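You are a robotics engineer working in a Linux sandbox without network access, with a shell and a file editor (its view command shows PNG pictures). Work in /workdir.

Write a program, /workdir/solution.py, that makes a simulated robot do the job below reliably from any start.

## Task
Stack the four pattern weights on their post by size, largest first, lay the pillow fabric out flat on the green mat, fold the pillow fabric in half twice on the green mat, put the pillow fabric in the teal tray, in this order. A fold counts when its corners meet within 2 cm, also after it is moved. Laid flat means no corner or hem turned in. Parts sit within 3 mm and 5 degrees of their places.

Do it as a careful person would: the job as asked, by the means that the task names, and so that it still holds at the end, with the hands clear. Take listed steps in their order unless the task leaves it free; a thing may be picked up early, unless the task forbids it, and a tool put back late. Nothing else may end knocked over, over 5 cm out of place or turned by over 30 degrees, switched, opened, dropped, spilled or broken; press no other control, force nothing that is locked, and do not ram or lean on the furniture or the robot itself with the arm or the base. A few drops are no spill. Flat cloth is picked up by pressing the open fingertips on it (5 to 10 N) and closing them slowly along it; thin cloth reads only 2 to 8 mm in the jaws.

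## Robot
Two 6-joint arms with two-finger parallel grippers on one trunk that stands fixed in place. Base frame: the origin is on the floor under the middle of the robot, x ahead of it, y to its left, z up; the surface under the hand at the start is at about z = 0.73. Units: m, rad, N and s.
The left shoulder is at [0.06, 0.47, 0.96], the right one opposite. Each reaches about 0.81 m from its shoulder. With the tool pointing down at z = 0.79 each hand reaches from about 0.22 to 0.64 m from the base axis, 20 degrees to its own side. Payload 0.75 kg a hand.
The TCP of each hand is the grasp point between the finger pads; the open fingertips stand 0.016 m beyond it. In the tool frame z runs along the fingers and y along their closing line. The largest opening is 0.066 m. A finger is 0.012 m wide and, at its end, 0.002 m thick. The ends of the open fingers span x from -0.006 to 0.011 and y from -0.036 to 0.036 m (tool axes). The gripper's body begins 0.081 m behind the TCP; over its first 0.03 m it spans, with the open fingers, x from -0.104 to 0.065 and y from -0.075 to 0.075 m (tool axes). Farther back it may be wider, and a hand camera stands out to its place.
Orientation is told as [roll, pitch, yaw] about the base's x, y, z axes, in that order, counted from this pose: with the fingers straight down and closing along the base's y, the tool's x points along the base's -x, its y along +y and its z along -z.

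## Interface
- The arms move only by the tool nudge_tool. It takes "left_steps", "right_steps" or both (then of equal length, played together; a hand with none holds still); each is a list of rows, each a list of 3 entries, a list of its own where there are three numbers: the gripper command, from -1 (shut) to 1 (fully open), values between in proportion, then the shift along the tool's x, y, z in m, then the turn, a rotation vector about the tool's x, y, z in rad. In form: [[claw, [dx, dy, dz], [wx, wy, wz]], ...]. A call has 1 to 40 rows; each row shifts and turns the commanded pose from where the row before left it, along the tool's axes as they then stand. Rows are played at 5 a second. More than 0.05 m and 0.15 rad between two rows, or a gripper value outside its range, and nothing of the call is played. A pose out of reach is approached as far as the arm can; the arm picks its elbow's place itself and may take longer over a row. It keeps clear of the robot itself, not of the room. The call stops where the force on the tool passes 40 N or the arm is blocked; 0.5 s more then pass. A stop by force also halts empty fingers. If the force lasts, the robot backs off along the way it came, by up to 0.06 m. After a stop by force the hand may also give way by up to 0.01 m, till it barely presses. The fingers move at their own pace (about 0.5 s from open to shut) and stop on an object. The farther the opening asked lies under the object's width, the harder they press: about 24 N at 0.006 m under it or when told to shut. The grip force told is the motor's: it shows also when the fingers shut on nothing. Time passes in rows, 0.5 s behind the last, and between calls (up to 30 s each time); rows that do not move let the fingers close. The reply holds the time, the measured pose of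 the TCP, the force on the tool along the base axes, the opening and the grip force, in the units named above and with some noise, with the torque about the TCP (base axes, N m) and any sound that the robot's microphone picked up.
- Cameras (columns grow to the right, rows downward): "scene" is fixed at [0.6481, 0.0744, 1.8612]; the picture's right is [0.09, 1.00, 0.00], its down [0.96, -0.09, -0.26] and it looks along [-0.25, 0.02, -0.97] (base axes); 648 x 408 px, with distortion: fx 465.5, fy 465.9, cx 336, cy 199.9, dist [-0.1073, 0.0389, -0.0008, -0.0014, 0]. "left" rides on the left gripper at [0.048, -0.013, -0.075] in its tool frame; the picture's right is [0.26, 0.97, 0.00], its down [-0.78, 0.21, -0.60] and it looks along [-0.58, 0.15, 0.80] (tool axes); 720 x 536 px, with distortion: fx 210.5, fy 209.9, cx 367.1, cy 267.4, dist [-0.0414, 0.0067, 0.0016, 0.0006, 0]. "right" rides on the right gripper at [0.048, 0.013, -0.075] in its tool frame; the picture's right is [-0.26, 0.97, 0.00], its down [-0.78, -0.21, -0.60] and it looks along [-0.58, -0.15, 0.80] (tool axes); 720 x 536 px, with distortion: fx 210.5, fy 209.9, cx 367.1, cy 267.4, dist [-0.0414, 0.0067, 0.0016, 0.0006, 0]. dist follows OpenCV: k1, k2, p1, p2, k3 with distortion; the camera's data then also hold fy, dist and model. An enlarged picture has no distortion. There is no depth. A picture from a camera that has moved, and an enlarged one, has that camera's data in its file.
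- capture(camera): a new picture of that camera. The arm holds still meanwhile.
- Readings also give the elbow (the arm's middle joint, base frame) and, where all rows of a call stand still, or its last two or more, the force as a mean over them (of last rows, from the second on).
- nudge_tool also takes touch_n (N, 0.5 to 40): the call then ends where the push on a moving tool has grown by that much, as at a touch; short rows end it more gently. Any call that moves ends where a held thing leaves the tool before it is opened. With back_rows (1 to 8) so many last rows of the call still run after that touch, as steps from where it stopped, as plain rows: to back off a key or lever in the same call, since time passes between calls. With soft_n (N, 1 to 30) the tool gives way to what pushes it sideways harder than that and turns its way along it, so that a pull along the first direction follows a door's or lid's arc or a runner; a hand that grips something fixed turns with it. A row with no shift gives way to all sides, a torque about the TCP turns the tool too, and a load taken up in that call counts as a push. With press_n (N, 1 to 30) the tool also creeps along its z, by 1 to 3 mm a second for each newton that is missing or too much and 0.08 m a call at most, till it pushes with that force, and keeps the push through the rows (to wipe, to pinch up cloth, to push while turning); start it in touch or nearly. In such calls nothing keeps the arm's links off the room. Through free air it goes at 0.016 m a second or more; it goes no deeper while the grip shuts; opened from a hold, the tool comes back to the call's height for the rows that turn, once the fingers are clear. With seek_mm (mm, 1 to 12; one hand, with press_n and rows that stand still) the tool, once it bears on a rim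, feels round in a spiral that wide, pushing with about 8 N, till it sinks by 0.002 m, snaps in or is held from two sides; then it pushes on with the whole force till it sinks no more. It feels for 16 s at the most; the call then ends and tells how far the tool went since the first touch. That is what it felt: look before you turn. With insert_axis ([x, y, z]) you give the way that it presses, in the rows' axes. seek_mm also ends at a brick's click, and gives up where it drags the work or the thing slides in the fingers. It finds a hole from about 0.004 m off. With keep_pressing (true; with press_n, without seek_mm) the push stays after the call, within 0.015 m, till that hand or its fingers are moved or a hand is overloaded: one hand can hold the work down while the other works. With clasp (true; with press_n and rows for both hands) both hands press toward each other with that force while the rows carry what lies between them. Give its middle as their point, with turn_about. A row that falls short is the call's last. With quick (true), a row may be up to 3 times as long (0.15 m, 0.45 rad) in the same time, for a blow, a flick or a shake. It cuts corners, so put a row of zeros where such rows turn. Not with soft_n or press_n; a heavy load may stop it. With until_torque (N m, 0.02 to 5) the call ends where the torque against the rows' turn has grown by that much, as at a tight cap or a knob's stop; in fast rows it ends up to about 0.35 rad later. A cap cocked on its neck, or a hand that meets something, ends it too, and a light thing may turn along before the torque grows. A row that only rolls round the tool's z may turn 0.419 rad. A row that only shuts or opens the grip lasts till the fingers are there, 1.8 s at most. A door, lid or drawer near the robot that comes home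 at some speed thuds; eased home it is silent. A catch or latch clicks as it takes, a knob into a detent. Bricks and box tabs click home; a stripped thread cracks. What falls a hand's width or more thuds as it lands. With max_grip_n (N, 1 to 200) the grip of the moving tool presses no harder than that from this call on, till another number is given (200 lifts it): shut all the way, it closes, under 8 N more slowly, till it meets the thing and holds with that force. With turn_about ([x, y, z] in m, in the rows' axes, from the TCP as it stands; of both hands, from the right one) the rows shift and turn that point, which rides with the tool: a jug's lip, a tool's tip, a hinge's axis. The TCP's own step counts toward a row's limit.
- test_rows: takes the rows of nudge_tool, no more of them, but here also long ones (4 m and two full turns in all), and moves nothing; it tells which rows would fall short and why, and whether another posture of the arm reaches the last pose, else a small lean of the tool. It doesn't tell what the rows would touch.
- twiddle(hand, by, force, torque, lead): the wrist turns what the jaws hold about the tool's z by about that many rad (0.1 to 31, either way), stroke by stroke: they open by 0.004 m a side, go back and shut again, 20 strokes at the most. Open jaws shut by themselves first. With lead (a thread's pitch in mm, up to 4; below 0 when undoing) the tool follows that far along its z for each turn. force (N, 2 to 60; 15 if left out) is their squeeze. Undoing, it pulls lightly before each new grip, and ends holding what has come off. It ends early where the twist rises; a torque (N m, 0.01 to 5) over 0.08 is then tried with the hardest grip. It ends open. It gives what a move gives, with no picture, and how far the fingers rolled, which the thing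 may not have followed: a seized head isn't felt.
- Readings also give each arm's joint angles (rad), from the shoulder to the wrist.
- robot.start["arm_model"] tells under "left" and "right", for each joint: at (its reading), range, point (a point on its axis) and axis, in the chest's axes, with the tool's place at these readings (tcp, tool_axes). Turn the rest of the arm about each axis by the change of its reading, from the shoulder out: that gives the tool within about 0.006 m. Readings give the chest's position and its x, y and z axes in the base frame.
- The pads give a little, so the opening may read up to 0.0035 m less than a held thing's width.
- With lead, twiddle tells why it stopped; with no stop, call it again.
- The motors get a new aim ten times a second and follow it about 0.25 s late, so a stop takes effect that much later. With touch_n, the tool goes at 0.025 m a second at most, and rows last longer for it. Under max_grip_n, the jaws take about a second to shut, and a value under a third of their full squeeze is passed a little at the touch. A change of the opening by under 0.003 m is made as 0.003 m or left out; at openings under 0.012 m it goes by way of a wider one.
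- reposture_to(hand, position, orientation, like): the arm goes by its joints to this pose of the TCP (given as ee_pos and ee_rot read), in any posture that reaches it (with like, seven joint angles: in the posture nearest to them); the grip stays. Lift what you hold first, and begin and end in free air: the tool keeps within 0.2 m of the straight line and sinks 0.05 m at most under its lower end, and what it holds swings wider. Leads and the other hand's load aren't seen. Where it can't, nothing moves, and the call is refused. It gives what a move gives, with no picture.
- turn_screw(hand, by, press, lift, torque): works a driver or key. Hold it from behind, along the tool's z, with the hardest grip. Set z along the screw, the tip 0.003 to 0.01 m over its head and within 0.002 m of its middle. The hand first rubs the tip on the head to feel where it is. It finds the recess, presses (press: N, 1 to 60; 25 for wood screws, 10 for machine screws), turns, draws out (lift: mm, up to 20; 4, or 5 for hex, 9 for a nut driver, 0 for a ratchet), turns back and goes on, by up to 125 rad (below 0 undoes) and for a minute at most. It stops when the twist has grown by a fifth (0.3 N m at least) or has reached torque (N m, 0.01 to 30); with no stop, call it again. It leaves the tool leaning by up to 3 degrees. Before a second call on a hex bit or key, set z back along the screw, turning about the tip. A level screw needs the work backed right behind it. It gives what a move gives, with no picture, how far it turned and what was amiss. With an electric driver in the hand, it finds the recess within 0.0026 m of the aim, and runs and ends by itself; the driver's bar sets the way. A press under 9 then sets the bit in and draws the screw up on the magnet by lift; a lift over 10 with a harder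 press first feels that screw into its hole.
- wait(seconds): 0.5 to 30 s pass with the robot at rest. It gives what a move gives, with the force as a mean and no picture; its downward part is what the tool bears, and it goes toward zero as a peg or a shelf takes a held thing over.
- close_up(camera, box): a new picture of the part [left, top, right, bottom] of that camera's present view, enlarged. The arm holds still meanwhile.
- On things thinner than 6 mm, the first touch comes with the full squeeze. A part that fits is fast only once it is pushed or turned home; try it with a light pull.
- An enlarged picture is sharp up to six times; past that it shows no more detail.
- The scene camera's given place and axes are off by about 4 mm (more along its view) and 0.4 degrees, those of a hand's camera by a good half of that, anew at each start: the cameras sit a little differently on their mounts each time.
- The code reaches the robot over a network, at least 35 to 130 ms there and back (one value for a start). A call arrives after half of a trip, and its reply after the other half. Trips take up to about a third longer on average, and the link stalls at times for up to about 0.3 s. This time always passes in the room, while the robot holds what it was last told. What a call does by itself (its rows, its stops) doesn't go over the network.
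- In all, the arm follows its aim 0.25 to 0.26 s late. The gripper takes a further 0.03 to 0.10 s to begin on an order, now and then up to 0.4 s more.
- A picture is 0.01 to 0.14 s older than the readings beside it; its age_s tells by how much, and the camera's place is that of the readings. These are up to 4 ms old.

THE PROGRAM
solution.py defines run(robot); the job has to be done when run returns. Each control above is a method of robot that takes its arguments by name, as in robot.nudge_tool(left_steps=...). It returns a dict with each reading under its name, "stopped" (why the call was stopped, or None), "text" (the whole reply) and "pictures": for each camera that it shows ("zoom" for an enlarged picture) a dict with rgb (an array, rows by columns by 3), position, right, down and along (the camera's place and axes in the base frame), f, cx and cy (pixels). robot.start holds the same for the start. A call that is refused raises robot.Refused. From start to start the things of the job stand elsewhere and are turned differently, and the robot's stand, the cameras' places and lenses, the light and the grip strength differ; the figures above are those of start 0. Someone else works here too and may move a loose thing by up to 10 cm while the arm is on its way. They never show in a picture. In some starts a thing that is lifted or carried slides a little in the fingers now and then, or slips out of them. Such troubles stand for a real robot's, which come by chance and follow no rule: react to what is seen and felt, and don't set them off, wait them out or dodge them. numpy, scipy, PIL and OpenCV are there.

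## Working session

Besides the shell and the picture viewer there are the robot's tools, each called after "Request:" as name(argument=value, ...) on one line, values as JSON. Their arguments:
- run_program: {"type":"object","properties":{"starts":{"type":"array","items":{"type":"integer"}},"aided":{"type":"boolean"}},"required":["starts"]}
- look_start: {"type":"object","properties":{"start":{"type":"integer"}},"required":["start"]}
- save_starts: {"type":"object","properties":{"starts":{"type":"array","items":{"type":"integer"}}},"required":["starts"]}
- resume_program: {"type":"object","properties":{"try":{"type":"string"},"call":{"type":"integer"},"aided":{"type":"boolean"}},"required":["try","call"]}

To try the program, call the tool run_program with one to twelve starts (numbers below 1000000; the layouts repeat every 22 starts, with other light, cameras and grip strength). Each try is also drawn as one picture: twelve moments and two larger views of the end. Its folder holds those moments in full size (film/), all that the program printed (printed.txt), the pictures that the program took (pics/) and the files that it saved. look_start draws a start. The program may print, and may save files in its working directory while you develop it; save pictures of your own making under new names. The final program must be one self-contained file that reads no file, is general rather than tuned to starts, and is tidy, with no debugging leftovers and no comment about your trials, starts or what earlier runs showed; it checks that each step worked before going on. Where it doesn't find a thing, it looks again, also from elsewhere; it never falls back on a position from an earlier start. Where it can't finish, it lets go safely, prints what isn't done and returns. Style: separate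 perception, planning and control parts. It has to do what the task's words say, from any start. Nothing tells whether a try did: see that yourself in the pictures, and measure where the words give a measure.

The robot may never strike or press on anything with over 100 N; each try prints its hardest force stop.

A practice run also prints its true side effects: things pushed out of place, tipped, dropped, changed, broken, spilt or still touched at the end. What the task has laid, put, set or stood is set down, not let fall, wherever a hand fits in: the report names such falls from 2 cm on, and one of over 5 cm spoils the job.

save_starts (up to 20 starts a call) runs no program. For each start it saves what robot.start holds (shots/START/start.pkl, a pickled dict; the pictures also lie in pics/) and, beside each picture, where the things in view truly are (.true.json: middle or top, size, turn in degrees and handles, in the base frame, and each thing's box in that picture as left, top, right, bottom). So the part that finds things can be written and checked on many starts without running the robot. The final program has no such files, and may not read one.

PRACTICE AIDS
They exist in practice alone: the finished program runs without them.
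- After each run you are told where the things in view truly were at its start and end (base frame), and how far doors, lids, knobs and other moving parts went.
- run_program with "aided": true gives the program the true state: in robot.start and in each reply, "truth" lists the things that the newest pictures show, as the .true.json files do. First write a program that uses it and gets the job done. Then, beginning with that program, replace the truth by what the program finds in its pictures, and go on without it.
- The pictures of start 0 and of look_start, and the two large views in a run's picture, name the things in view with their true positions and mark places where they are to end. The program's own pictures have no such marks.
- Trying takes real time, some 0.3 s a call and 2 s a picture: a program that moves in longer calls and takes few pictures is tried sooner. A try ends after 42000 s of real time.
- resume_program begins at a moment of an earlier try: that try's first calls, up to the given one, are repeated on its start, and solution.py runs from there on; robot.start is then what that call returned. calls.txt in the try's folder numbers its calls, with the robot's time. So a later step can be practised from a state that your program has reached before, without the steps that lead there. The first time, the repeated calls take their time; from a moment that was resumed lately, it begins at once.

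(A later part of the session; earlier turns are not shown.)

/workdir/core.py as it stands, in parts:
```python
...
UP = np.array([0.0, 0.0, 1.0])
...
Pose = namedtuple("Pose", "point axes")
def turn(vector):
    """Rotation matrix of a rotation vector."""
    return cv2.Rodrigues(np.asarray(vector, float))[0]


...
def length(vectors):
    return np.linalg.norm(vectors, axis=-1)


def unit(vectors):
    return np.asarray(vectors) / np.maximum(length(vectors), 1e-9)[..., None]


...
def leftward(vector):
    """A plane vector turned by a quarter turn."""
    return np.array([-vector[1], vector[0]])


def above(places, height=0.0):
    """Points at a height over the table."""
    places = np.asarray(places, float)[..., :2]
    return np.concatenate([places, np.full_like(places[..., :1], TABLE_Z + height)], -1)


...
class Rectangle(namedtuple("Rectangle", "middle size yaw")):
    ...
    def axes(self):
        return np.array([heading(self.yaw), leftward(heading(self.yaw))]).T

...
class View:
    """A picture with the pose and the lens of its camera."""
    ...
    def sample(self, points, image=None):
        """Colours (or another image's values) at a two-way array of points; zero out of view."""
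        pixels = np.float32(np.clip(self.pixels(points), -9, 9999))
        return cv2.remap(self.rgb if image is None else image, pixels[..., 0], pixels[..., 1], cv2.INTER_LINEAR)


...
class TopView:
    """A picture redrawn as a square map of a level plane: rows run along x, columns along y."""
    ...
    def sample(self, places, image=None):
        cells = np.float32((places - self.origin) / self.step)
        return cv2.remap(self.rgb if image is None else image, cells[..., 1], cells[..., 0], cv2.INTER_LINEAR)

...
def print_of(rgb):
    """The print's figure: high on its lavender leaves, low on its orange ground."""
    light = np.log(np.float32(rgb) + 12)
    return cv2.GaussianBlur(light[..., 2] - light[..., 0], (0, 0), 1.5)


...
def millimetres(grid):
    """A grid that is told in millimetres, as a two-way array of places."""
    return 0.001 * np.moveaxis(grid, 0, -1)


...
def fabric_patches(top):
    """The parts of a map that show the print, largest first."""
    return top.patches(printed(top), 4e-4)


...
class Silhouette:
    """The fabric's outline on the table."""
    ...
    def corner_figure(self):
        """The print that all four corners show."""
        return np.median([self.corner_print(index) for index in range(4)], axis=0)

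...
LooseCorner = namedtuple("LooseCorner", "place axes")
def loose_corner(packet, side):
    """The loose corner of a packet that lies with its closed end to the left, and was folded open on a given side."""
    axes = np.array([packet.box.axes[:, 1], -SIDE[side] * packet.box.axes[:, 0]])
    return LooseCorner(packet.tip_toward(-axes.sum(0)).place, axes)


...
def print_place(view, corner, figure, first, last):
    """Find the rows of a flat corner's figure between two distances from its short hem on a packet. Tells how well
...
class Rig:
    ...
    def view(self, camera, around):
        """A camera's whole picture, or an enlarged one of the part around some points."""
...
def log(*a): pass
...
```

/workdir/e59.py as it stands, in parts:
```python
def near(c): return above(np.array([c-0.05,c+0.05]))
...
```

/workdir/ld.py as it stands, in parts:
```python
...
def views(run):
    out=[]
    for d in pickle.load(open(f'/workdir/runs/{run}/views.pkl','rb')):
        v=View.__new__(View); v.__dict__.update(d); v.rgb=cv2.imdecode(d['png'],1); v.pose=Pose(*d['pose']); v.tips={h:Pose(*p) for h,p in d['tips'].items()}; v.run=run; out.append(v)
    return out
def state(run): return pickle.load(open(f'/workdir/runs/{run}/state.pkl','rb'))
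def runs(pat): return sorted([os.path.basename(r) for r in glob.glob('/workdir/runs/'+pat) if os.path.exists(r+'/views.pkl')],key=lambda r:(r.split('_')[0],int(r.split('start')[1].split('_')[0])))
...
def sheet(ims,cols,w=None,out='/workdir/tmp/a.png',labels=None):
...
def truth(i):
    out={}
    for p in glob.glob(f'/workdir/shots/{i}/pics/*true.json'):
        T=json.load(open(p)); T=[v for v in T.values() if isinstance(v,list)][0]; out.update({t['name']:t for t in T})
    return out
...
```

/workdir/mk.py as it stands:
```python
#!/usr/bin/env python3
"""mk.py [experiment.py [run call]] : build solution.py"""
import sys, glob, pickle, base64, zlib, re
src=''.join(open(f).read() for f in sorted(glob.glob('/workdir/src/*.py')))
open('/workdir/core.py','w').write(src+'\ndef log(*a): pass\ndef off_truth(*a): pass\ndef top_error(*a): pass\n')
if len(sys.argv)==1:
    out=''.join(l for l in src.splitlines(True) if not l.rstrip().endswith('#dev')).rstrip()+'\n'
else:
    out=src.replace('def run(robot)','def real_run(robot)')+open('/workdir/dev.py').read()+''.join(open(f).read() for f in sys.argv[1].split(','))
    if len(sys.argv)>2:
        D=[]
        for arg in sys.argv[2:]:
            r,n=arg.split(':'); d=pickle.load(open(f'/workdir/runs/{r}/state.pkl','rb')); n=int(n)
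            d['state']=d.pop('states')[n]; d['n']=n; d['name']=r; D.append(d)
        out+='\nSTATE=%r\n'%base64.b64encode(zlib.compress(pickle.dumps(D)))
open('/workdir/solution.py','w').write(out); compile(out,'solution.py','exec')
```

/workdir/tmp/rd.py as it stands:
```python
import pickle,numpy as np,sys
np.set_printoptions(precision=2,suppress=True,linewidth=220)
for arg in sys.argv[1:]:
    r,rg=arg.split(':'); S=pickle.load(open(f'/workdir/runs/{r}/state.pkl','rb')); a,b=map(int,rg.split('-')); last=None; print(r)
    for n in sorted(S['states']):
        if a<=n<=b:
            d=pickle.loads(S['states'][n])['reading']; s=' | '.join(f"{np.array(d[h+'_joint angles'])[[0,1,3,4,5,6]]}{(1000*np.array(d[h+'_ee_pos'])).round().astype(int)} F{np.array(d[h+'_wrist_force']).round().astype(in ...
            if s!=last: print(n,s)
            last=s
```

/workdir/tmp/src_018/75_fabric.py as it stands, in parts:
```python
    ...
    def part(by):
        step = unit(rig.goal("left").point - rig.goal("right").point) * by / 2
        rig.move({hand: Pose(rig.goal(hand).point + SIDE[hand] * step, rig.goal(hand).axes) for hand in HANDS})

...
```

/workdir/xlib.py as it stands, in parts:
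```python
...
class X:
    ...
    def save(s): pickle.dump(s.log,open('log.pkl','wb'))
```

```bash
cd /workdir && cat > tmp/kink.py <<'E'
import sys,re; sys.path.insert(0,'/workdir')
from ld import *
ss=lambda v:'['+','.join(f'{x:3.0f}' for x in np.ravel(v))+']'
for r in sum((runs(p+'_*') for p in sys.argv[1:]),[]):
    L=open(f'runs/{r}/log.txt').read().splitlines(); num=lambda l:int(l[1:].split()[0])
    F=[num(l) for l in L if 'NOTE FLAT' in l]
    if not F: continue
    V=pickle.load(open(f'runs/{r}/views.pkl','rb')); C=lambda n:1000*(np.array([v for v in V if v['n']<=n][-1]['truth']['pillow fabric']['own_corners'])-[0,0,.73])
    for n in F:
        e=next((num(l) for l in L if 'NOTE ends' in l and n<num(l)<n+60),None)
        if e is None: continue
        A,B=C(n),C(e); k=np.argsort(A[:,0]); nr,nl=sorted(k[:2],key=lambda i:A[i,1]); fr,fl=sorted(k[2:],key=lambda i:A[i,1])
        y=unit(B[fl,:2]-B[fr,:2]); x=-leftward(y); d=[(B[a]-B[b])[:2]@np.array([y,x]).T for a,b in ((nr,fr),(nl,fl))]
        s=np.sign(d[0][0]+d[1][0]); hid,out=((0,1) if s>0 else (1,0)); near=[nr,nl]; far=[fr,fl]
        print(r[:3],r[-2:],n,'LR'[hid],'flat z hid',ss(A[[near[hid],far[hid]],2]),'out',ss(A[[near[out],far[out]],2]),'hems',ss([length((A[nl]-A[nr])[:2]),length((A[fl]-A[fr])[:2])]),'| hid',ss(d[hid]*[s,-1]),'z',ss(B[[near[hid],far[hid]],2]),'out',ss(d[out]*[s,-1]),'z',ss(B[[near[out],far[out]],2]))
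E
python3 tmp/kink.py 149 150 151 152
```

```text
150 45 156 R flat z hid [  1,  3] out [  2,  1] hems [438,431] | hid [  6,  2] z [  3,  4] out [ 13,  7] z [  7,  7]
150 46 120 R flat z hid [  1,  1] out [  1,  1] hems [433,428] | hid [ 10,  6] z [  1,  1] out [  7,  3] z [  1,  5]
150 47 150 R flat z hid [  1,  1] out [  4,  1] hems [431,429] | hid [  4,  5] z [  4,  7] out [ 11,  6] z [  1,  1]
150 48 191 R flat z hid [  1,  1] out [  1,  1] hems [431,438] | hid [ 16,-14] z [  4,  1] out [ 17,  5] z [  1,  1]
150 49 176 R flat z hid [  1,  1] out [  5,  1] hems [430,434] | hid [  7,  5] z [  1,  1] out [ 16,  1] z [  1,  1]
150 50 146 R flat z hid [  1,  1] out [  4,  1] hems [434,434] | hid [  7,  7] z [  3,  6] out [  9,  6] z [  1,  2]
150 51 109 R flat z hid [  1,  1] out [  2,  2] hems [433,437] | hid [ 11,  3] z [  1,  1] out [  9,  4] z [  1,  3]
150 52 195 R flat z hid [  1,  1] out [  1,  1] hems [431,435] | hid [  9,  3] z [  2,  1] out [  8,  4] z [  1,  1]
150 54 165 R flat z hid [  1,  1] out [  2,  2] hems [434,433] | hid [ 11,  4] z [  1,  1] out [  8,  2] z [  1,  6]
150 55 127 R flat z hid [  1,  1] out [  2,  1] hems [424,436] | hid [  9,  6] z [  1,  1] out [  8,  1] z [  1,  6]
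150 56 170 R flat z hid [  1,  1] out [  1,  1] hems [435,429] | hid [  8,  7] z [  1,  3] out [ 11,  5] z [  9,  6]
151 57 117 R flat z hid [  1,  1] out [  1,  1] hems [427,434] | hid [ 12,  5] z [  1,  1] out [ 13,  6] z [  1,  1]
151 57 401 R flat z hid [  1,  3] out [  1,  1] hems [429,431] | hid [ 39, 27] z [  0,  1] out [ 12,  1] z [  1,  1]
151 58 177 R flat z hid [  1,  1] out [  2,  1] hems [431,430] | hid [  8,  9] z [  1,  1] out [ 10,  8] z [  1,  1]
151 58 470 L flat z hid [  3,  5] out [  1, 17] hems [434,425] | hid [ 15,  2] z [  1,  5] out [ 13, 17] z [ 12, 17]
151 58 761 L flat z hid [  2,  2] out [  1, 19] hems [429,423] | hid [ 10,  5] z [  1,  3] out [ 23, -1] z [  7, 20]
151 59 152 R flat z hid [  1,  1] out [  1,  1] hems [437,432] | hid [  4,  4] z [  1,  1] out [  9,  3] z [  1,  2]
151 59 563 L flat z hid [  6,  1] out [  1,  8] hems [428,430] | hid [ 13,  2] z [  1,  1] out [ 10, 11] z [  1,  6]
151 60 118 R flat z hid [  1,  1] out [  4,  1] hems [429,433] | hid [ 11,  4] z [  1,  1] out [ 12,  4] z [  1,  1]
151 60 529 R flat z hid [  2,  9] out [  3,  1] hems [432,441] | hid [ 10, 10] z [  1, 10] out [  6, -2] z [  1,  2]
151 61 134 L flat z hid [  1,  1] out [  1,  1] hems [430,435] | hid [  8, -1] z [  1,  1] out [ 10,  1] z [  1,  2]
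151 61 411 L flat z hid [ 11,  4] out [  1,  1] hems [428,427] | hid [  5,  9] z [  1,  9] out [ 15,  3] z [  2,  1]
151 62 130 R flat z hid [  2,  1] out [  4,  1] hems [431,437] | hid [ 11,  7] z [  1,  1] out [  9,  4] z [  1,  1]
151 62 512 R flat z hid [  7,  8] out [  1,  1] hems [420,436] | hid [ 22, -5] z [  1,  7] out [ 10,  1] z [  1,  1]
151 63 119 R flat z hid [  1,  1] out [  1,  1] hems [427,436] | hid [ 13,  0] z [  1,  1] out [ 10,  9] z [  1,  2]
151 63 402 R flat z hid [  1,  7] out [  2,  1] hems [429,436] | hid [  9, -3] z [  1,  7] out [  7,  1] z [  1,  1]
151 64 241 R flat z hid [  1,  1] out [  7,  1] hems [435,433] | hid [ 15, -1] z [ 11,  5] out [ 14,  4] z [  1,  1]
151 64 525 L flat z hid [  8,  2] out [  5, 16] hems [430,431] | hid [ 13,  7] z [  1,  2] out [ 18,  5] z [  4, 19]
151 65 805 L flat z hid [  1,  3] out [  1, 15] hems [428,423] | hid [  7,  1] z [  1,  4] out [ 14, -2] z [  3, 15]
151 65 1052 L flat z hid [  1,  1] out [  1, 13] hems [431,429] | hid [ 27, 12] z [  6,  1] out [ 15,  2] z [  1, 13]
151 66 709 L flat z hid [ 17,  1] out [  1,  7] hems [425,424] | hid [  6, -2] z [  1,  2] out [  9,  4] z [ 11,  9]
151 67 200 R flat z hid [  1,  1] out [  1,  1] hems [434,432] | hid [ 10,  3] z [  1,  1] out [  9,  5] z [  1,  1]
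151 68 106 R flat z hid [  1,  1] out [  1,  1] hems [435,436] | hid [ 11,  4] z [  1,  2] out [  8,  3] z [  1,  4]
152 69 360 R flat z hid [  1,  1] out [  1,  1] hems [434,432] | hid [  7,  5] z [  1,  1] out [ 10,  1] z [  5,  1]
152 70 321 L flat z hid [  7,  6] out [  1,  5] hems [433,436] | hid [ 28, 11] z [  1,  6] out [ 12,  0] z [  1,  7]
152 71 284 R flat z hid [  1,  1] out [  1,  1] hems [430,435] | hid [  3,  3] z [  1,  2] out [  6,  3] z [  1,  5]
152 75 214 R flat z hid [  1,  1] out [  1,  1] hems [434,436] | hid [ 11,  3] z [  1,  1] out [ 10,  3] z [  1,  1]
152 77 225 R flat z hid [  1,  1] out [  3,  1] hems [435,437] | hid [ 18,-13] z [  5,  1] out [ 18,  4] z [  1,  1]
152 78 255 R flat z hid [  1,  1] out [  1,  1] hems [430,434] | hid [ 14,  3] z [  1,  1] out [ 13,  5] z [  1,  1]
152 79 214 R flat z hid [  1,  1] out [  1,  1] hems [436,437] | hid [ 12,  3] z [  1,  1] out [ 13,  3] z [  1,  1]
152 80 390 L flat z hid [  1,  1] out [  3,  7] hems [430,436] | hid [ 12, -5] z [  1,  1] out [ 18, 10] z [  5, 16]
```

```bash
cd /workdir && cat > tmp/gapdata.py <<'E'
import sys,re; sys.path.insert(0,'/workdir')
from ld import *
import core; core.log=lambda *a:0
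def sil(v,mid,R=.32,h=.003):
    top=TopView(v,mid,R,.001,h); return Silhouette(top,fabric_patches(top)[0])
out=[]
for r in sum((runs(p+'_*') for p in sys.argv[1:]),[]):
    L=open(f'runs/{r}/log.txt').read().splitlines(); num=lambda l:int(l[1:].split()[0])
    G=[num(l) for l in L if 'NOTE ruck' in l]
    if not G: continue
    V={v.n:v for v in views(r)}; off=state(r)['keep']['off']; C=lambda v:(np.array(v.truth['pillow fabric']['own_corners'])+off)
    last=lambda pat,n:[l for l in L if re.search(pat,l) and num(l)<=n][-1]; figs={}
    for n in G:
        try: f=num(last('NOTE FLAT',n))
        except IndexError: f=None
        if f is None:
            f=[k for k in sorted(V) if k<num(last('NOTE axis',n)) and not V[k].hand][-1]
        if f not in figs: figs[f]=sil(V[f],np.array(V[f].truth['pillow fabric']['own_corners']).mean(0)[:2]).corner_figure()
        side=re.search('NOTE (left|right)',last('NOTE (left|right) ',n))[1]
        m=num(last('NOTE near',n)); C0=C(V[[k for k in sorted(V) if k<=m][-1]]); k=np.argsort(C0[:,0]); c0,c3=sorted(k[:2],key=lambda i:C0[i,0]); c1,c2=sorted(k[2:],key=lambda i:abs(i-c0)==2)
        hv=[V[k] for k in sorted(V) if k<=n and V[k].hand][-2:]; sv=[V[k] for k in sorted(V) if k<=n and not V[k].hand][-1]
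        floor=0.004*(hv[0].hand=='left'); S=sil(sv,np.array(sv.truth['pillow fabric']['centre'][:2]),.2,floor+.003)
        out.append(dict(r=r,n=n,fig=figs[f],corner=tuple(loose_corner(S,side)),rim=S.rim,box=tuple(S.box),floor=floor,C=C(hv[1])[[c0,c1,c2,c3]],views=[dict(rgb=v.png,pose=tuple(v.pose),focal=v.focal,centre=v.centre,distortion=v.distortion) for v in hv]))
pickle.dump(out,open('tmp/gap.pkl','wb')); print(len(out))
E
./mk.py && time python3 tmp/gapdata.py 149 150 151 152
cat > tmp/gapfit.py <<'E'
import sys; sys.path.insert(0,'/workdir')
from ld import *
import core; core.log=lambda *a:0
from multiprocessing import Pool
D=pickle.load(open('/workdir/tmp/gap.pkl','rb'))
def load(d):
    V=[]
    for x in d['views']:
        v=View.__new__(View); v.__dict__.update(x); v.rgb=cv2.imdecode(x['rgb'],1); v.pose=Pose(*x['pose']); V.append(v)
    return V,LooseCorner(*d['corner']),d['fig']
def fit(views,corner,figure,knots=(17,27,39,49),starts=1,curls=np.arange(0,1.3,0.25),tip=25,four=False):
    def surface(along,across,yaw,height,sag,curl,rise=0):
        slopes=np.interp(np.arange(60),knots,[curl,sag,sag,0.0]) if not four else np.interp(np.arange(60),knots,[curl,sag,sag,rise])
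        short,up=(np.cumsum(part[::-1])[::-1,None] for part in (1-np.cos(slopes),np.sin(slopes)))
        grid=np.mgrid[:60,:36]+np.array([along+short,across+0*short])
        return above(corner.place+millimetres(grid)@corner.axes@turn(yaw*UP)[:2,:2])+0.001*(height+up[...,None])*UP
    def misfit(shape):
        shown=[print_of(view.sample(surface(*shape))) for view in views]
        return -np.mean([np.corrcoef(seen[part].ravel(),figure[part].ravel())[0,1] for seen,part in product(shown,(np.s_[2:tip,2:36],np.s_[2:60,2:36]))])
    if print_place(views[0],corner,figure,45,125)[0]<0.6: return None,0
    flat=print_place(views[0],corner,figure,26,76)[1:]
    firsts=sorted((flat+rest+(0,)*four for rest in product((4,8,12,16),(-0.4,-0.1,0.2),curls)),key=misfit)[:starts]
    fits=[minimize(misfit,np.array(f),method='Nelder-Mead',options=dict(initial_simplex=np.vstack([f,f+np.diag([1.5,1.5,0.04,2,0.15,0.15]+[0.15]*four)]),xatol=0.01)) for f in firsts]
    b=min(fits,key=lambda f:f.fun); return surface(*b.x)[0,0],-b.fun
VAR=eval(sys.argv[1]) if len(sys.argv)>1 else []
def one(d):
    V,c,f=load(d); out=[]
    for kw in VAR:
        U,s=fit(V,c,f,**kw); out.append([np.nan]*4 if U is None else [*(1000*c.axes@(U-d['C'][0])[:2]),1000*(U-d['C'][0])[2],s])
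    return out
if __name__=='__main__':
    E=np.array(Pool(2).map(one,D)); np.save('tmp/gapfit.npy',E)
    for k,kw in enumerate(VAR):
        e=E[:,k]; ok=(e[:,3]>0.83)&(length(e[:,:3])<30); print(kw,ok.sum(),'mean',e[ok].mean(0).round(2),'sd',e[ok].std(0).round(2),'>6:',(length(e[ok,:3])>6).sum(),'wild',((e[:,3]>0.83)&~ok).sum())
E
time python3 tmp/gapfit.py "[{},dict(curls=np.arange(-0.5,1.3,0.25)),dict(knots=(19,25,41,47)),dict(knots=(19,25,41,47),four=True),dict(knots=(8,24,40,49),curls=np.arange(-0.5,1.3,0.25)),dict(tip=14,curls=np.arange(-0.5,1.3,0.25))]"
```

```text
93
{} 87 mean [-0.54  0.62 -0.26  0.92] sd [1.97 1.7  5.23 0.03] >6: 27 wild 0
{'curls': array([-0.5 , -0.25,  0.  ,  0.25,  0.5 ,  0.75,  1.  ,  1.25])} 87 mean [-0.61  0.62 -0.76  0.92] sd [2.02 1.71 5.01 0.03] >6: 28 wild 0
{'knots': (19, 25, 41, 47)} 87 mean [-0.61  0.61 -0.46  0.92] sd [2.06 1.69 4.84 0.03] >6: 27 wild 0
{'knots': (19, 25, 41, 47), 'four': True} 87 mean [-0.59  0.6  -0.46  0.93] sd [1.98 1.69 4.72 0.03] >6: 25 wild 0
{'knots': (8, 24, 40, 49), 'curls': array([-0.5 , -0.25,  0.  ,  0.25,  0.5 ,  0.75,  1.  ,  1.25])} 86 mean [0.07 0.6  0.42 0.93] sd [2.23 1.68 5.26 0.02] >6: 28 wild 0
{'tip': 14, 'curls': array([-0.5 , -0.25,  0.  ,  0.25,  0.5 ,  0.75,  1.  ,  1.25])} 85 mean [-0.25  0.65  0.73  0.93] sd [1.91 1.65 4.27 0.02] >6: 21 wild 0
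real	0m15.681s
user	0m13.691s
sys	0m1.312s

real	1m11.050s
user	2m10.857s
sys	0m0.188s
```

```bash
cd /workdir && python3 - <<'E'
s=open('tmp/gapfit.py').read()
a=s.index('def fit(');b=s.index('VAR=')
s=s[:a]+'''def fit(views,corner,figure,knots=(19,25,41,47),starts=1,curls=np.arange(-0.5,1.3,0.25),parts=((14,36),(60,36)),twist=False,reg=0,e=2):
    def surface(along,across,yaw,height,sag,curl,flap=0):
        slopes=np.interp(np.arange(60),knots,[curl,sag,sag,0.0])[:,None]+flap*np.interp(np.arange(60),knots[:2],[1,0])[:,None]*np.interp(np.arange(36),[0,24],[1,0])
        short,up=(np.cumsum(part[::-1],0)[::-1] for part in (1-np.cos(slopes),np.sin(slopes)))
        grid=np.mgrid[:60,:36]+np.array([along+short,across+0*short])
        return above(corner.place+millimetres(grid)@corner.axes@turn(yaw*UP)[:2,:2])+0.001*(height+up[...,None])*UP
    def misfit(shape):
        shown=[print_of(view.sample(surface(*shape))) for view in views]
        return -np.mean([np.corrcoef(seen[e:i,e:j].ravel(),figure[e:i,e:j].ravel())[0,1] for seen,(i,j) in product(shown,parts)])+(reg*shape[6]**2 if len(shape)>6 else 0)
    if print_place(views[0],corner,figure,45,125)[0]<0.6: return None,0
    flat=print_place(views[0],corner,figure,26,76)[1:]
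    firsts=sorted((flat+rest+(0,)*twist for rest in product((4,8,12,16),(-0.4,-0.1,0.2),curls)),key=misfit)[:starts]
    fits=[minimize(misfit,np.array(f),method='Nelder-Mead',options=dict(initial_simplex=np.vstack([f,f+np.diag([1.5,1.5,0.04,2,0.15,0.15]+[0.2]*twist)]),xatol=0.01)) for f in firsts]
    b=min(fits,key=lambda f:f.fun); return surface(*b.x)[0,0],-b.fun
'''+s[b:]
s=s.replace("ok=(e[:,3]>0.83)","ok=(e[:,3]>0.8)").replace("((e[:,3]>0.83)&~ok)","((e[:,3]>0.8)&~ok)")
open('tmp/gapfit.py','w').write(s)
E
time python3 tmp/gapfit.py "[{},dict(parts=((16,18),(60,36))),dict(twist=True),dict(twist=True,parts=((16,18),(60,36))),dict(twist=True,parts=((16,18),(25,36),(60,36))),dict(twist=True,parts=((16,18),(60,36)),starts=3),dict(twist=True,parts=((12,24),(60,36)),e=1)]"
python3 - <<'E'
import sys; sys.path.insert(0,'/workdir'); sys.argv=sys.argv[:1]
sys.path.insert(0,'/workdir/tmp'); from gapfit import *
ims=[]
for d in D[::12]:
    f=d['fig']; ims.append(cv2.resize(np.uint8(np.clip((f[:70]-f.min())/np.ptp(f)*255,0,255)),None,fx=4,fy=4))
sheet(ims,8)
E
```

```text
{} 87 mean [-0.33  0.67  0.4   0.92] sd [2.02 1.64 4.78 0.03] >6: 22 wild 0
{'parts': ((16, 18), (60, 36))} 82 mean [-0.34  0.87  0.35  0.94] sd [2.05 1.58 4.28 0.02] >6: 18 wild 0
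{'twist': True} 86 mean [-0.06  0.65  0.3   0.93] sd [2.13 1.65 4.2  0.03] >6: 17 wild 0
{'twist': True, 'parts': ((16, 18), (60, 36))} 82 mean [-0.23  0.76  0.98  0.94] sd [2.07 1.61 3.56 0.02] >6: 14 wild 0
{'twist': True, 'parts': ((16, 18), (25, 36), (60, 36))} 86 mean [-0.37  0.67  0.51  0.93] sd [2.21 1.63 3.68 0.02] >6: 13 wild 0
{'twist': True, 'parts': ((16, 18), (60, 36)), 'starts': 3} 86 mean [-0.02  0.8   1.18  0.94] sd [2.   1.65 4.   0.02] >6: 16 wild 0
{'twist': True, 'parts': ((12, 24), (60, 36)), 'e': 1} 87 mean [-0.09  0.85  0.49  0.94] sd [2.17 1.59 4.43 0.03] >6: 12 wild 0
real	2m8.712s
user	4m6.348s
sys	0m0.233s
```

View /workdir/tmp/a.png

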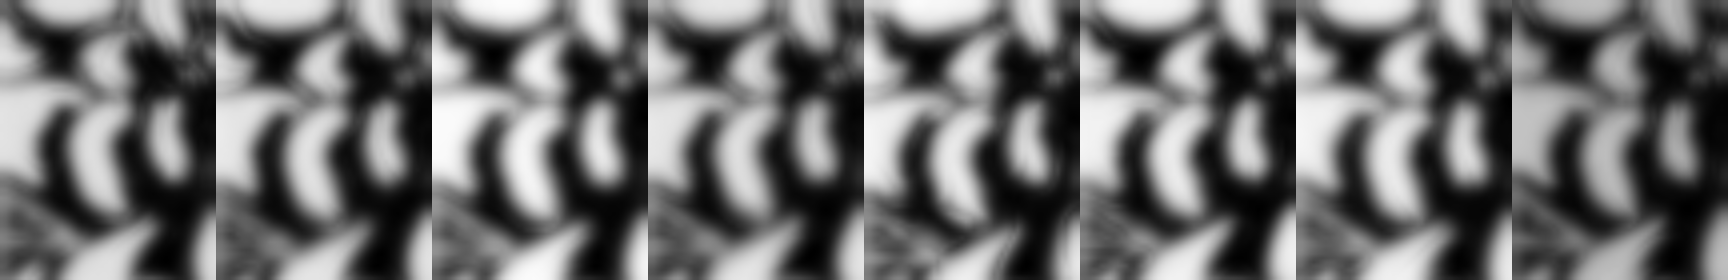

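```bash
cd /workdir && python3 - <<'E'
import numpy as np,pickle
np.set_printoptions(precision=1,suppress=True,linewidth=200)
E=np.load('tmp/gapfit.npy')[:,4]; D=pickle.load(open('tmp/gap.pkl','rb')); z=np.array([1000*(d['C'][0,2]-.73-d['floor']) for d in D]); ok=E[:,3]>0.8
est=z+E[:,2]; print(np.polyfit(est[ok],z[ok],1), (z-np.polyval(np.polyfit(est[ok],z[ok],1),est))[ok].std())
for d,e,t in zip(D,E,z):
    if not e[3]>0.88 or abs(e[2])>5: print(d['r'],d['n'],e[:3],round(e[3],2),round(t))
E
```

```text
[0.7 2.4] 3.4587612313863962
150_start49 285 [-3.8 -2.4 -9.2] 0.94 14
150_start50 263 [-4.1  1.6 -4.1] 0.87 18
150_start51 245 [-3.4 -4.1 -0.4] 0.88 20
150_start52 267 [nan nan nan] nan 11
150_start54 254 [5.4 1.6 8.2] 0.92 7
150_start55 196 [-1.9  1.4 -8.8] 0.91 18
150_start55 211 [ -2.2   1.4 -10.1] 0.93 18
150_start55 226 [-2.8  0.6 -5.9] 0.91 17
151_start58 829 [nan nan nan] nan 8
151_start60 225 [nan nan nan] nan 17
151_start62 212 [nan nan nan] nan 5
151_start62 597 [0.7 1.4 6.3] 0.93 12
151_start62 627 [-6.   2.   2.8] 0.87 4
151_start63 188 [nan nan nan] nan 20
151_start64 310 [-1.1  1.  -2. ] 0.79 13
151_start64 340 [-1.1  2.5  6.6] 0.84 8
151_start68 175 [-0.4  2.2 -6.4] 0.93 10
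152_start69 445 [1.5 1.5 6.1] 0.94 11
152_start69 553 [0.2 0.4 6.8] 0.92 4
152_start70 390 [nan nan nan] nan 8
152_start75 297 [0.7 0.9 5.1] 0.96 11
152_start75 315 [2.8 1.5 5.9] 0.96 7
152_start78 423 [-1.4 -2.2  5.2] 0.87 2
```

```bash
cd /workdir && python3 tmp/rd.py 152_start78:409-418 | cut -c1-170; python3 tmp/rd.py 152_start79:298-306 | cut -c1-170; H=1 python3 tmp/hv.py 152 6 78:340-342,357-359,371-373,391-393,407-409,421-423
```

```text
152_start78
409 [ 1.24 -0.3   2.03 -0.03  1.41  0.02][ 152  220 1019] F[ 0 -2  0] o5.8 | [ 1.18  1.22  0.42 -0.53  1.3   1.12][394  88 817] F[ -4 -11   2] o66.0
410 [ 1.24 -0.3   2.03 -0.03  1.41  0.02][ 152  220 1019] F[ 0 -2 -1] o5.8 | [ 1.02  0.78  1.02 -0.01  1.35  0.9 ][345  -8 861] F[ 5  8 -2] o39.8
411 [ 1.24 -0.3   2.03 -0.03  1.41  0.02][ 152  220 1019] F[ 0 -2  0] o5.8 | [ 1.02  0.93  1.12 -0.01  1.09  0.9 ][344  -9 755] F[2 2 2] o39.8
412 [ 1.24 -0.3   2.03 -0.03  1.41  0.02][ 152  220 1019] F[ 0 -1 -1] o5.8 | [ 1.02  0.95  1.11 -0.01  1.08  0.9 ][344  -6 746] F[-2 -5 12] o39.4
413 [ 1.24 -0.3   2.03 -0.03  1.41  0.02][ 152  220 1019] F[ 0 -1  0] o5.8 | [ 1.03  0.95  1.11 -0.01  1.07  0.91][342  -2 747] F[-1 -2 10] o18.4
414 [ 1.24 -0.3   2.03 -0.03  1.41  0.02][ 152  220 1020] F[ 1 -1 -1] o5.8 | [ 1.03  0.95  1.11 -0.01  1.08  0.9 ][344  -4 746] F[-2 -5 12] o42.8
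415 [ 1.24 -0.3   2.03 -0.03  1.41  0.02][ 152  220 1020] F[ 1 -1  0] o5.8 | [ 1.03  0.87  1.05 -0.01  1.25  0.91][341  -3 805] F[ 0  0 -3] o43.2
416 [ 1.24 -0.3   2.03 -0.03  1.41  0.02][ 152  220 1020] F[ 2 -2  0] o5.8 | [ 1.25 -0.26  2.   -0.01  1.39  0.01][ 149 -206 1015] F[2 4 2] o43.2
152_start79
298 [ 1.16 -0.21  1.94 -0.07  1.49 -0.12][ 185  222 1018] F[ 1 -1 -2] o5.3 | [1.   0.88 0.8  0.04 1.45 0.76][358  13 870] F[-6 -9  0] o65.9
299 [ 1.16 -0.21  1.94 -0.07  1.49 -0.13][ 185  222 1018] F[ 1  0 -1] o5.3 | [0.98 0.48 1.54 0.04 1.13 0.74][309 -82 870] F[ 4  5 -1] o40.3
300 [ 1.16 -0.21  1.94 -0.07  1.49 -0.13][ 185  222 1018] F[ 0 -1 -2] o5.3 | [0.99 0.67 1.61 0.04 0.86 0.74][309 -82 764] F[1 0 1] o40.3
301 [ 1.16 -0.21  1.94 -0.07  1.49 -0.13][ 185  222 1019] F[ 0 -1 -1] o5.3 | [0.99 0.7  1.6  0.04 0.84 0.73][310 -81 752] F[-3 -3 10] o40.1
302 [ 1.16 -0.21  1.94 -0.07  1.49 -0.13][ 185  222 1019] F[ 1 -1 -1] o5.3 | [0.99 0.7  1.59 0.04 0.84 0.73][310 -78 752] F[-2 -3  7] o18.3
303 [ 1.16 -0.21  1.94 -0.07  1.49 -0.13][ 185  222 1019] F[ 0 -2 -1] o5.3 | [0.99 0.7  1.59 0.04 0.85 0.73][311 -79 752] F[1 1 2] o43.3
304 [ 1.16 -0.21  1.94 -0.07  1.49 -0.13][ 185  222 1019] F[ 0 -2 -2] o5.3 | [0.99 0.58 1.57 0.04 1.01 0.75][309 -81 816] F[ 0  0 -3] o43.3
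305 [ 1.16 -0.21  1.94 -0.07  1.49 -0.13][ 185  222 1019] F[ 0 -1 -1] o5.3 | [ 1.15 -0.3   2.02  0.04  1.4  -0.1 ][ 163 -223 1018] F[2 4 1] o43.3
```

View /workdir/tmp/a.png

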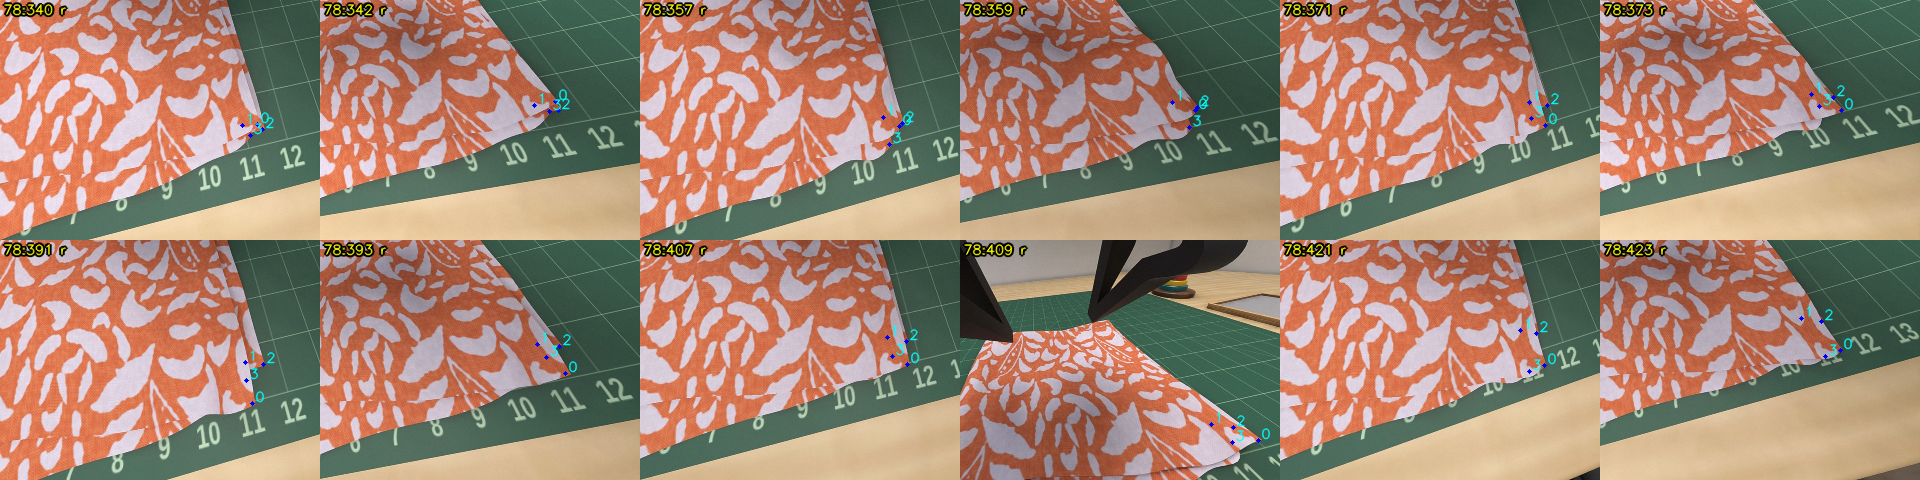

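```bash
cd /workdir && wc -l src/* && cat src/80_fold*
```

```text
   152 src/00_head.py
   211 src/10_view.py
   133 src/15_things.py
   293 src/20_fabric_view.py
   137 src/30_arm.py
    70 src/35_reach.py
    26 src/38_weight_plan.py
   310 src/40_fabric_plan.py
   178 src/50_rig.py
   146 src/55_hands.py
    67 src/60_calib.py
   157 src/65_weights.py
   264 src/75_fabric.py
   233 src/80_fold.py
  2377 total
def centre_on_crease(rig, grips):
    """Look from just above the grips, and tell them as shifted onto the fabric's middle line."""
    rig.move({hand: raised(grip, 0.02) for hand, grip in grips.items()}, rest=1)
    centred = {}
    for hand, grip in grips.items():
        across = unit(grip.axes[:2, 1])
        centred[hand] = shifted(grip, across * (mirror_line(rig.hand_view(hand), grip.point, across) or 0.0))
    return centred


def try_pleats(rig, grips, pleat, follow, loose=None):
    """Gather pleats, while the hands follow the closing fingers by some shift.

    Jaws that have not got all layers cleanly let them out again; tells these hands. One may be named that holds
    loose corners: its pleat may be bunched, as they would not be caught so well a second time."""
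    if not press_down(rig, grips, pleat.push):
        raise Mishap("a hand was stopped on its way")
    closed = close_along(rig, grips, follow, pleat.grip)
    rig.move({hand: raised(shifted(grip, follow), 0.012) for hand, grip in grips.items()}, speed=0.05, rest=2)
    for h in grips: log('PINCHED', h, rig.opening(h)); rig.hand_view(h)  #dev
    thinnest, thickest = pleat.thickness
    failed = [hand for hand in grips if not (closed and thinnest < rig.opening(hand) and (rig.opening(hand) < thickest or hand == loose))]
    if failed:
        press_down(rig, {hand: shifted(grips[hand], follow) for hand in failed})
        close_along(rig, failed, -follow, pleat.width)
        rig.move({hand: raised(grips[hand], 0.03) for hand in failed}, speed=0.1)
    return failed


def take_pleats(rig, grips, pleat, steps, follow=np.zeros(2), loose=None):
    """Get a clean pleat in both hands, going aside by some steps if need be; tells the grips."""
    grips, failed = dict(grips), HANDS
    for step in (np.zeros(2), *steps):
        grips.update({hand: shifted(grips[hand], step) for hand in failed})
        failed = try_pleats(rig, {hand: grips[hand] for hand in failed}, pleat, follow, loose)
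        if not failed:
            return {hand: shifted(grip, follow) for hand, grip in grips.items()}
    raise Mishap("the jaws get no clean hold of all layers")


def check_fold(seen, size):
    cg('FOLD'); log('NOTE size', ss(1000 * (np.sort(seen.box.size) - size)), round(seen.area / size.prod(), 3))  #dev
    if np.abs(np.sort(seen.box.size) - size).max() > 0.04:
        raise Mishap("the fabric's corners do not meet")
    return seen


def fold_lengthwise(rig, table, seen):
    """Lift the flat fabric by its middle line, so that its halves hang together, and trail it down as a strip."""
    grips, ahead = plan_crease_grips(rig.arms, table, seen), seen.box.axes[:, 0]
    if not travel(rig, grips, CREASE_PLEAT.width):
        raise Mishap("a hand was stopped on its way")
    grips = take_pleats(rig, centre_on_crease(rig, grips), CREASE_PLEAT, np.outer((0.004, -0.008, 0.006, -0.004), leftward(ahead)))
    for paths in plan_trail(grips, ahead):
        lead(rig, paths, speed=0.12, rest=2)
    unscoop(rig, HANDS, -ahead, 0.03)
    return check_fold(look_afresh(rig, table), STRIP_SIZE)


def turn_strip(rig, table, seen, figure):
    """Turn the strip so that the end at which its lower layer stands out is the near one: that layer
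    will go round the outside of the next fold. Tells the silhouette, and on which side it then is open."""
    side = lower_layers_end(seen, figure)
    if side is None:
        raise Mishap("the fabric's corners do not meet")
    swivel(rig, plan_strip_turn(rig.arms, table, seen.box, side), STROKING_JAWS)
    two(side)  #dev
    return check_fold(look_afresh(rig, table), STRIP_SIZE), side


def press_end(rig, hand, corner):
    """Tip the packet's uppermost end forward: the grip has left a kink in it."""
    *approach, end = plan_end_press(rig.arms[hand], corner)
    travel(rig, {hand: approach[0]}, STROKING_JAWS)
    rig.move({hand: approach}, speed=0.08)
    press_down(rig, {hand: end}, 10.0)
    lift_off(rig, [hand])


def fold_crosswise(rig, table, seen, side):
    """Take the strip's near end, draw the strip within reach by it, and lay it on the far end."""
    grips, ahead = plan_end_grips(seen, side)
    if not travel(rig, grips, END_PLEAT.width):
        raise Mishap("a hand was stopped on its way")
    relate()  #dev
    grips = take_pleats(rig, grips, END_PLEAT, np.outer((-0.005, -0.004, 0.006), ahead), END_PLEAT.width / 2 * ahead, side)
    middle = (grips["left"].point + grips["right"].point)[:2] / 2
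    back = max(0.225, table.mat.corners[:, 0].min() - 0.075) - middle[0]
    lead(rig, plan_end_carry(rig.arms, table, grips, middle, ahead, [(0.0, 0.03, 0.3), (back, 0.19, 0.3)]), speed=0.1, rest=2)
    corner, middle = plan_end_place(look_at_fabric(rig, table), {hand: rig.goal(hand).point for hand in HANDS}, side,
                                    rig.opening(OTHER[side]))

    def lay(stations, **options):
        lead(rig, plan_end_carry(rig.arms, table, grips, middle, -corner.axes[0], stations), **options)
        shot(rig, side)  #dev

    log('NOTE end', ss(1000 * middle))  #dev
    lay([(-0.215, 0.17, 0.3), (-0.13, 0.14, 0.3), (-0.062, 0.06, 0.3), (-0.054, 0.024, 0.3)], speed=0.08, rest=1)
    # The rear fingers draw back to let the end spring open; it falls forward as the front ones leave.
    lay([(-0.077, 0.032, 0.3)], speed=0.014, jaws=dict.fromkeys(HANDS, 0.05), rest=1)
    lay([(-0.059, 0.04, 0.3), (-0.029, 0.08, 0.3)], speed=0.05)
    park(rig, [OTHER[side]])
    press_end(rig, side, corner)
    seen = check_fold(look_afresh(rig, table), PACKET_SIZE)
    insets = (outermost_corners(seen.rim, corner) - corner.place) @ corner.axes.T
    log('NOTE beyond', ss(1000 * insets), ss(1000 * (TC() - corner.place) @ corner.axes.T) if Spy.truth else '')  #dev
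    if length(np.minimum(insets - LOWEST_CORNER, 0)).max() > CORNERS_MEET + 0.001:
        raise Mishap("the strip's end has fallen beyond the other one")
    return seen


def turn_packet(rig, table, seen):
    swivel(rig, {"left": plan_packet_turn(rig.arms["left"], table, seen.box)}, FULL_OPENING)


def corner_gap(rig, table, hand, corner, figure):
    """Measure a packet's loose corner. Tells the uppermost layer's, how far that lies behind the one that is farthest
    along and how high it is, and the widest gap between the corners."""
    views, floor = [], table.floor_at(corner.place + 0.05 * corner.axes.sum(0))
    for pose in plan_corner_looks(corner):
        travel(rig, {hand: pose}, FULL_OPENING, rest=1)
        views.append(rig.hand_view(hand, above(corner.place + list(product((-0.025, 0.15), (-0.025, 0.07))) @ corner.axes)))
    uppermost, outermost = uppermost_corner(views, corner, figure), corners_in(views[0], corner, floor)
    if uppermost is None or outermost is None:
        raise Mishap("the packet's corners do not lie open on each other")
    corners, (*behind, height) = np.vstack([uppermost, outermost]), uppermost - outermost[0]
    note_gap(corner, corners)  #dev
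    return corner._replace(place=uppermost[:2]), behind @ corner.axes[0], height, length(corners[:, None] - corners).max()


def uncurl(rig, table, hand, corner):
    """Bend the kink behind a corner the other way: raise a ridge there between the fingertips, and draw it flat again."""
    pose = over_corner(corner, (0.024, 0.008), table.floor_at(corner.place + 0.05 * corner.axes.sum(0)) + 0.004)
    if travel(rig, {hand: pose}, 0.04) and press_down(rig, {hand: pose}, 6.0):
        for opening in (0.019, 0.043):
            rig.set_jaws({hand: opening}, rows=4)
    lift_off(rig, [hand])


def even_corners(rig, table, side, figure):
    """Draw the packet's uppermost corner forward and lay it down, till it meets the others; tells the silhouette."""
    tugs = uncurls = 0
    while True:
        seen = check_fold(look_afresh(rig, table), PACKET_SIZE)
        corner = loose_corner(seen, side)
        uppermost, behind, height, gap = corner_gap(rig, table, "right", corner, figure)
        if tugs < 3 and behind > 0.004 + 0.003 * tugs:
            tugs += 1
            rub(rig, "right", -(behind + 0.012) * corner.axes[0], plan_tug(seen, corner), 3.0)
        elif uncurls < (2 if height > 0.009 else 1):
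            uncurls += 1
            uncurl(rig, table, "right", uppermost)
        elif gap > CORNERS_MEET:
            raise Mishap("the fabric's corners do not meet")
        else:
            return seen


def take_packet(rig, table, seen, side, figure):
    """Scoop up the packet's closed end. The finger that bears on it holds still, or it would drag the upper half along."""
    for width in PACKET_PLEAT.width + np.array([0.0, 0.007, -0.005, 0.012]):
        grips = {"left": plan_scoop(rig.arms["left"], table, seen, width)}
        park(rig, ["right"])
        travel(rig, grips, width)
        if not try_pleats(rig, grips, PACKET_PLEAT._replace(width=width), -width / 2 * seen.box.axes[:, 1]):
            return
        seen = even_corners(rig, table, side, figure)
    raise Mishap("the jaws get no clean hold of all layers")


def put_in_tray(rig, table, side):
    """Draw the held packet over the tray's wall, so that its layers stay lying on each other."""
    survey(rig, table)
    tray = table.vessels["teal tray"].outline
    lead(rig, {"left": plan_tray_entry(tray, side)}, speed=0.08, rest=1)
    unscoop(rig, ["left"], tray.axes[:, 1], 0.036)


def settle_in_tray(rig, table, side, figure):
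    """See that the packet lies within the tray with its corners together; a corner that stands up is laid down."""
    for spare in (2, 1, 0):
        seen = check_fold(look_afresh(rig, table), PACKET_SIZE)
        log('NOTE in', round(1000 * table.vessels["teal tray"].outline.depth(seen.rim).min()))  #dev
        if table.vessels["teal tray"].outline.depth(seen.rim).min() < -0.01:
            raise Mishap("the packet hangs over the tray's wall")
        uppermost, behind, _, gap = corner_gap(rig, table, "left", loose_corner(seen, side), figure)
        if gap < CORNERS_MEET - 0.002 * spare:
            return
        if not spare or behind > 0.025:
            raise Mishap("the fabric's corners have parted in the tray")
        uncurl(rig, table, "left", uppermost)


def put_fabric_away(rig, table, to_do):
    """Spread the fabric, fold it and put it in the tray; after a mishap it is taken up afresh."""
    tried = []
    for spare in reversed(range(FABRIC_ROUNDS)):
        try:
            to_do[:] = STEPS[1:]
            set_down(rig, table)
            flat = spread_out(rig, table, tried)
            log('NOTE FLAT', round(Spy.t), true_slant()); draw(rig); KEEP['figure'] = flat.corner_figure()  #dev
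            to_do.pop(0)
            figure = flat.corner_figure()
            strip, side = turn_strip(rig, table, fold_lengthwise(rig, table, flat), figure)
            turn_packet(rig, table, fold_crosswise(rig, table, strip, side))
            packet = even_corners(rig, table, side, figure)
            to_do.pop(0)
            take_packet(rig, table, packet, side, figure)
            put_in_tray(rig, table, side)
            settle_in_tray(rig, table, side, figure)
            if Spy.t < KEEP.get('again', 0): continue  #dev
            to_do.pop(0)
            return
        except Mishap:
            log('NOTE MISHAP', traceback.format_exc().split('Mishap: ')[-1].strip())  #dev
            if not spare or rig.reading["t"] > PATIENCE:
                raise


def run(robot):
    rig, table, to_do = Rig(robot), None, list(STEPS)
    try:
        table = Table(calibrate(rig))
        stack_weights(rig, table)
        put_fabric_away(rig, table, to_do)
    except (StepFailed, robot.Refused) as trouble:
        print(f"Stopped, as {trouble}. Not done: {'; '.join(to_do)}.")
    try:
        set_down(rig, table)
        park(rig)
    except (StepFailed, robot.Refused) as trouble:
        print(f"The hands are not clear, as {trouble}.")
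```

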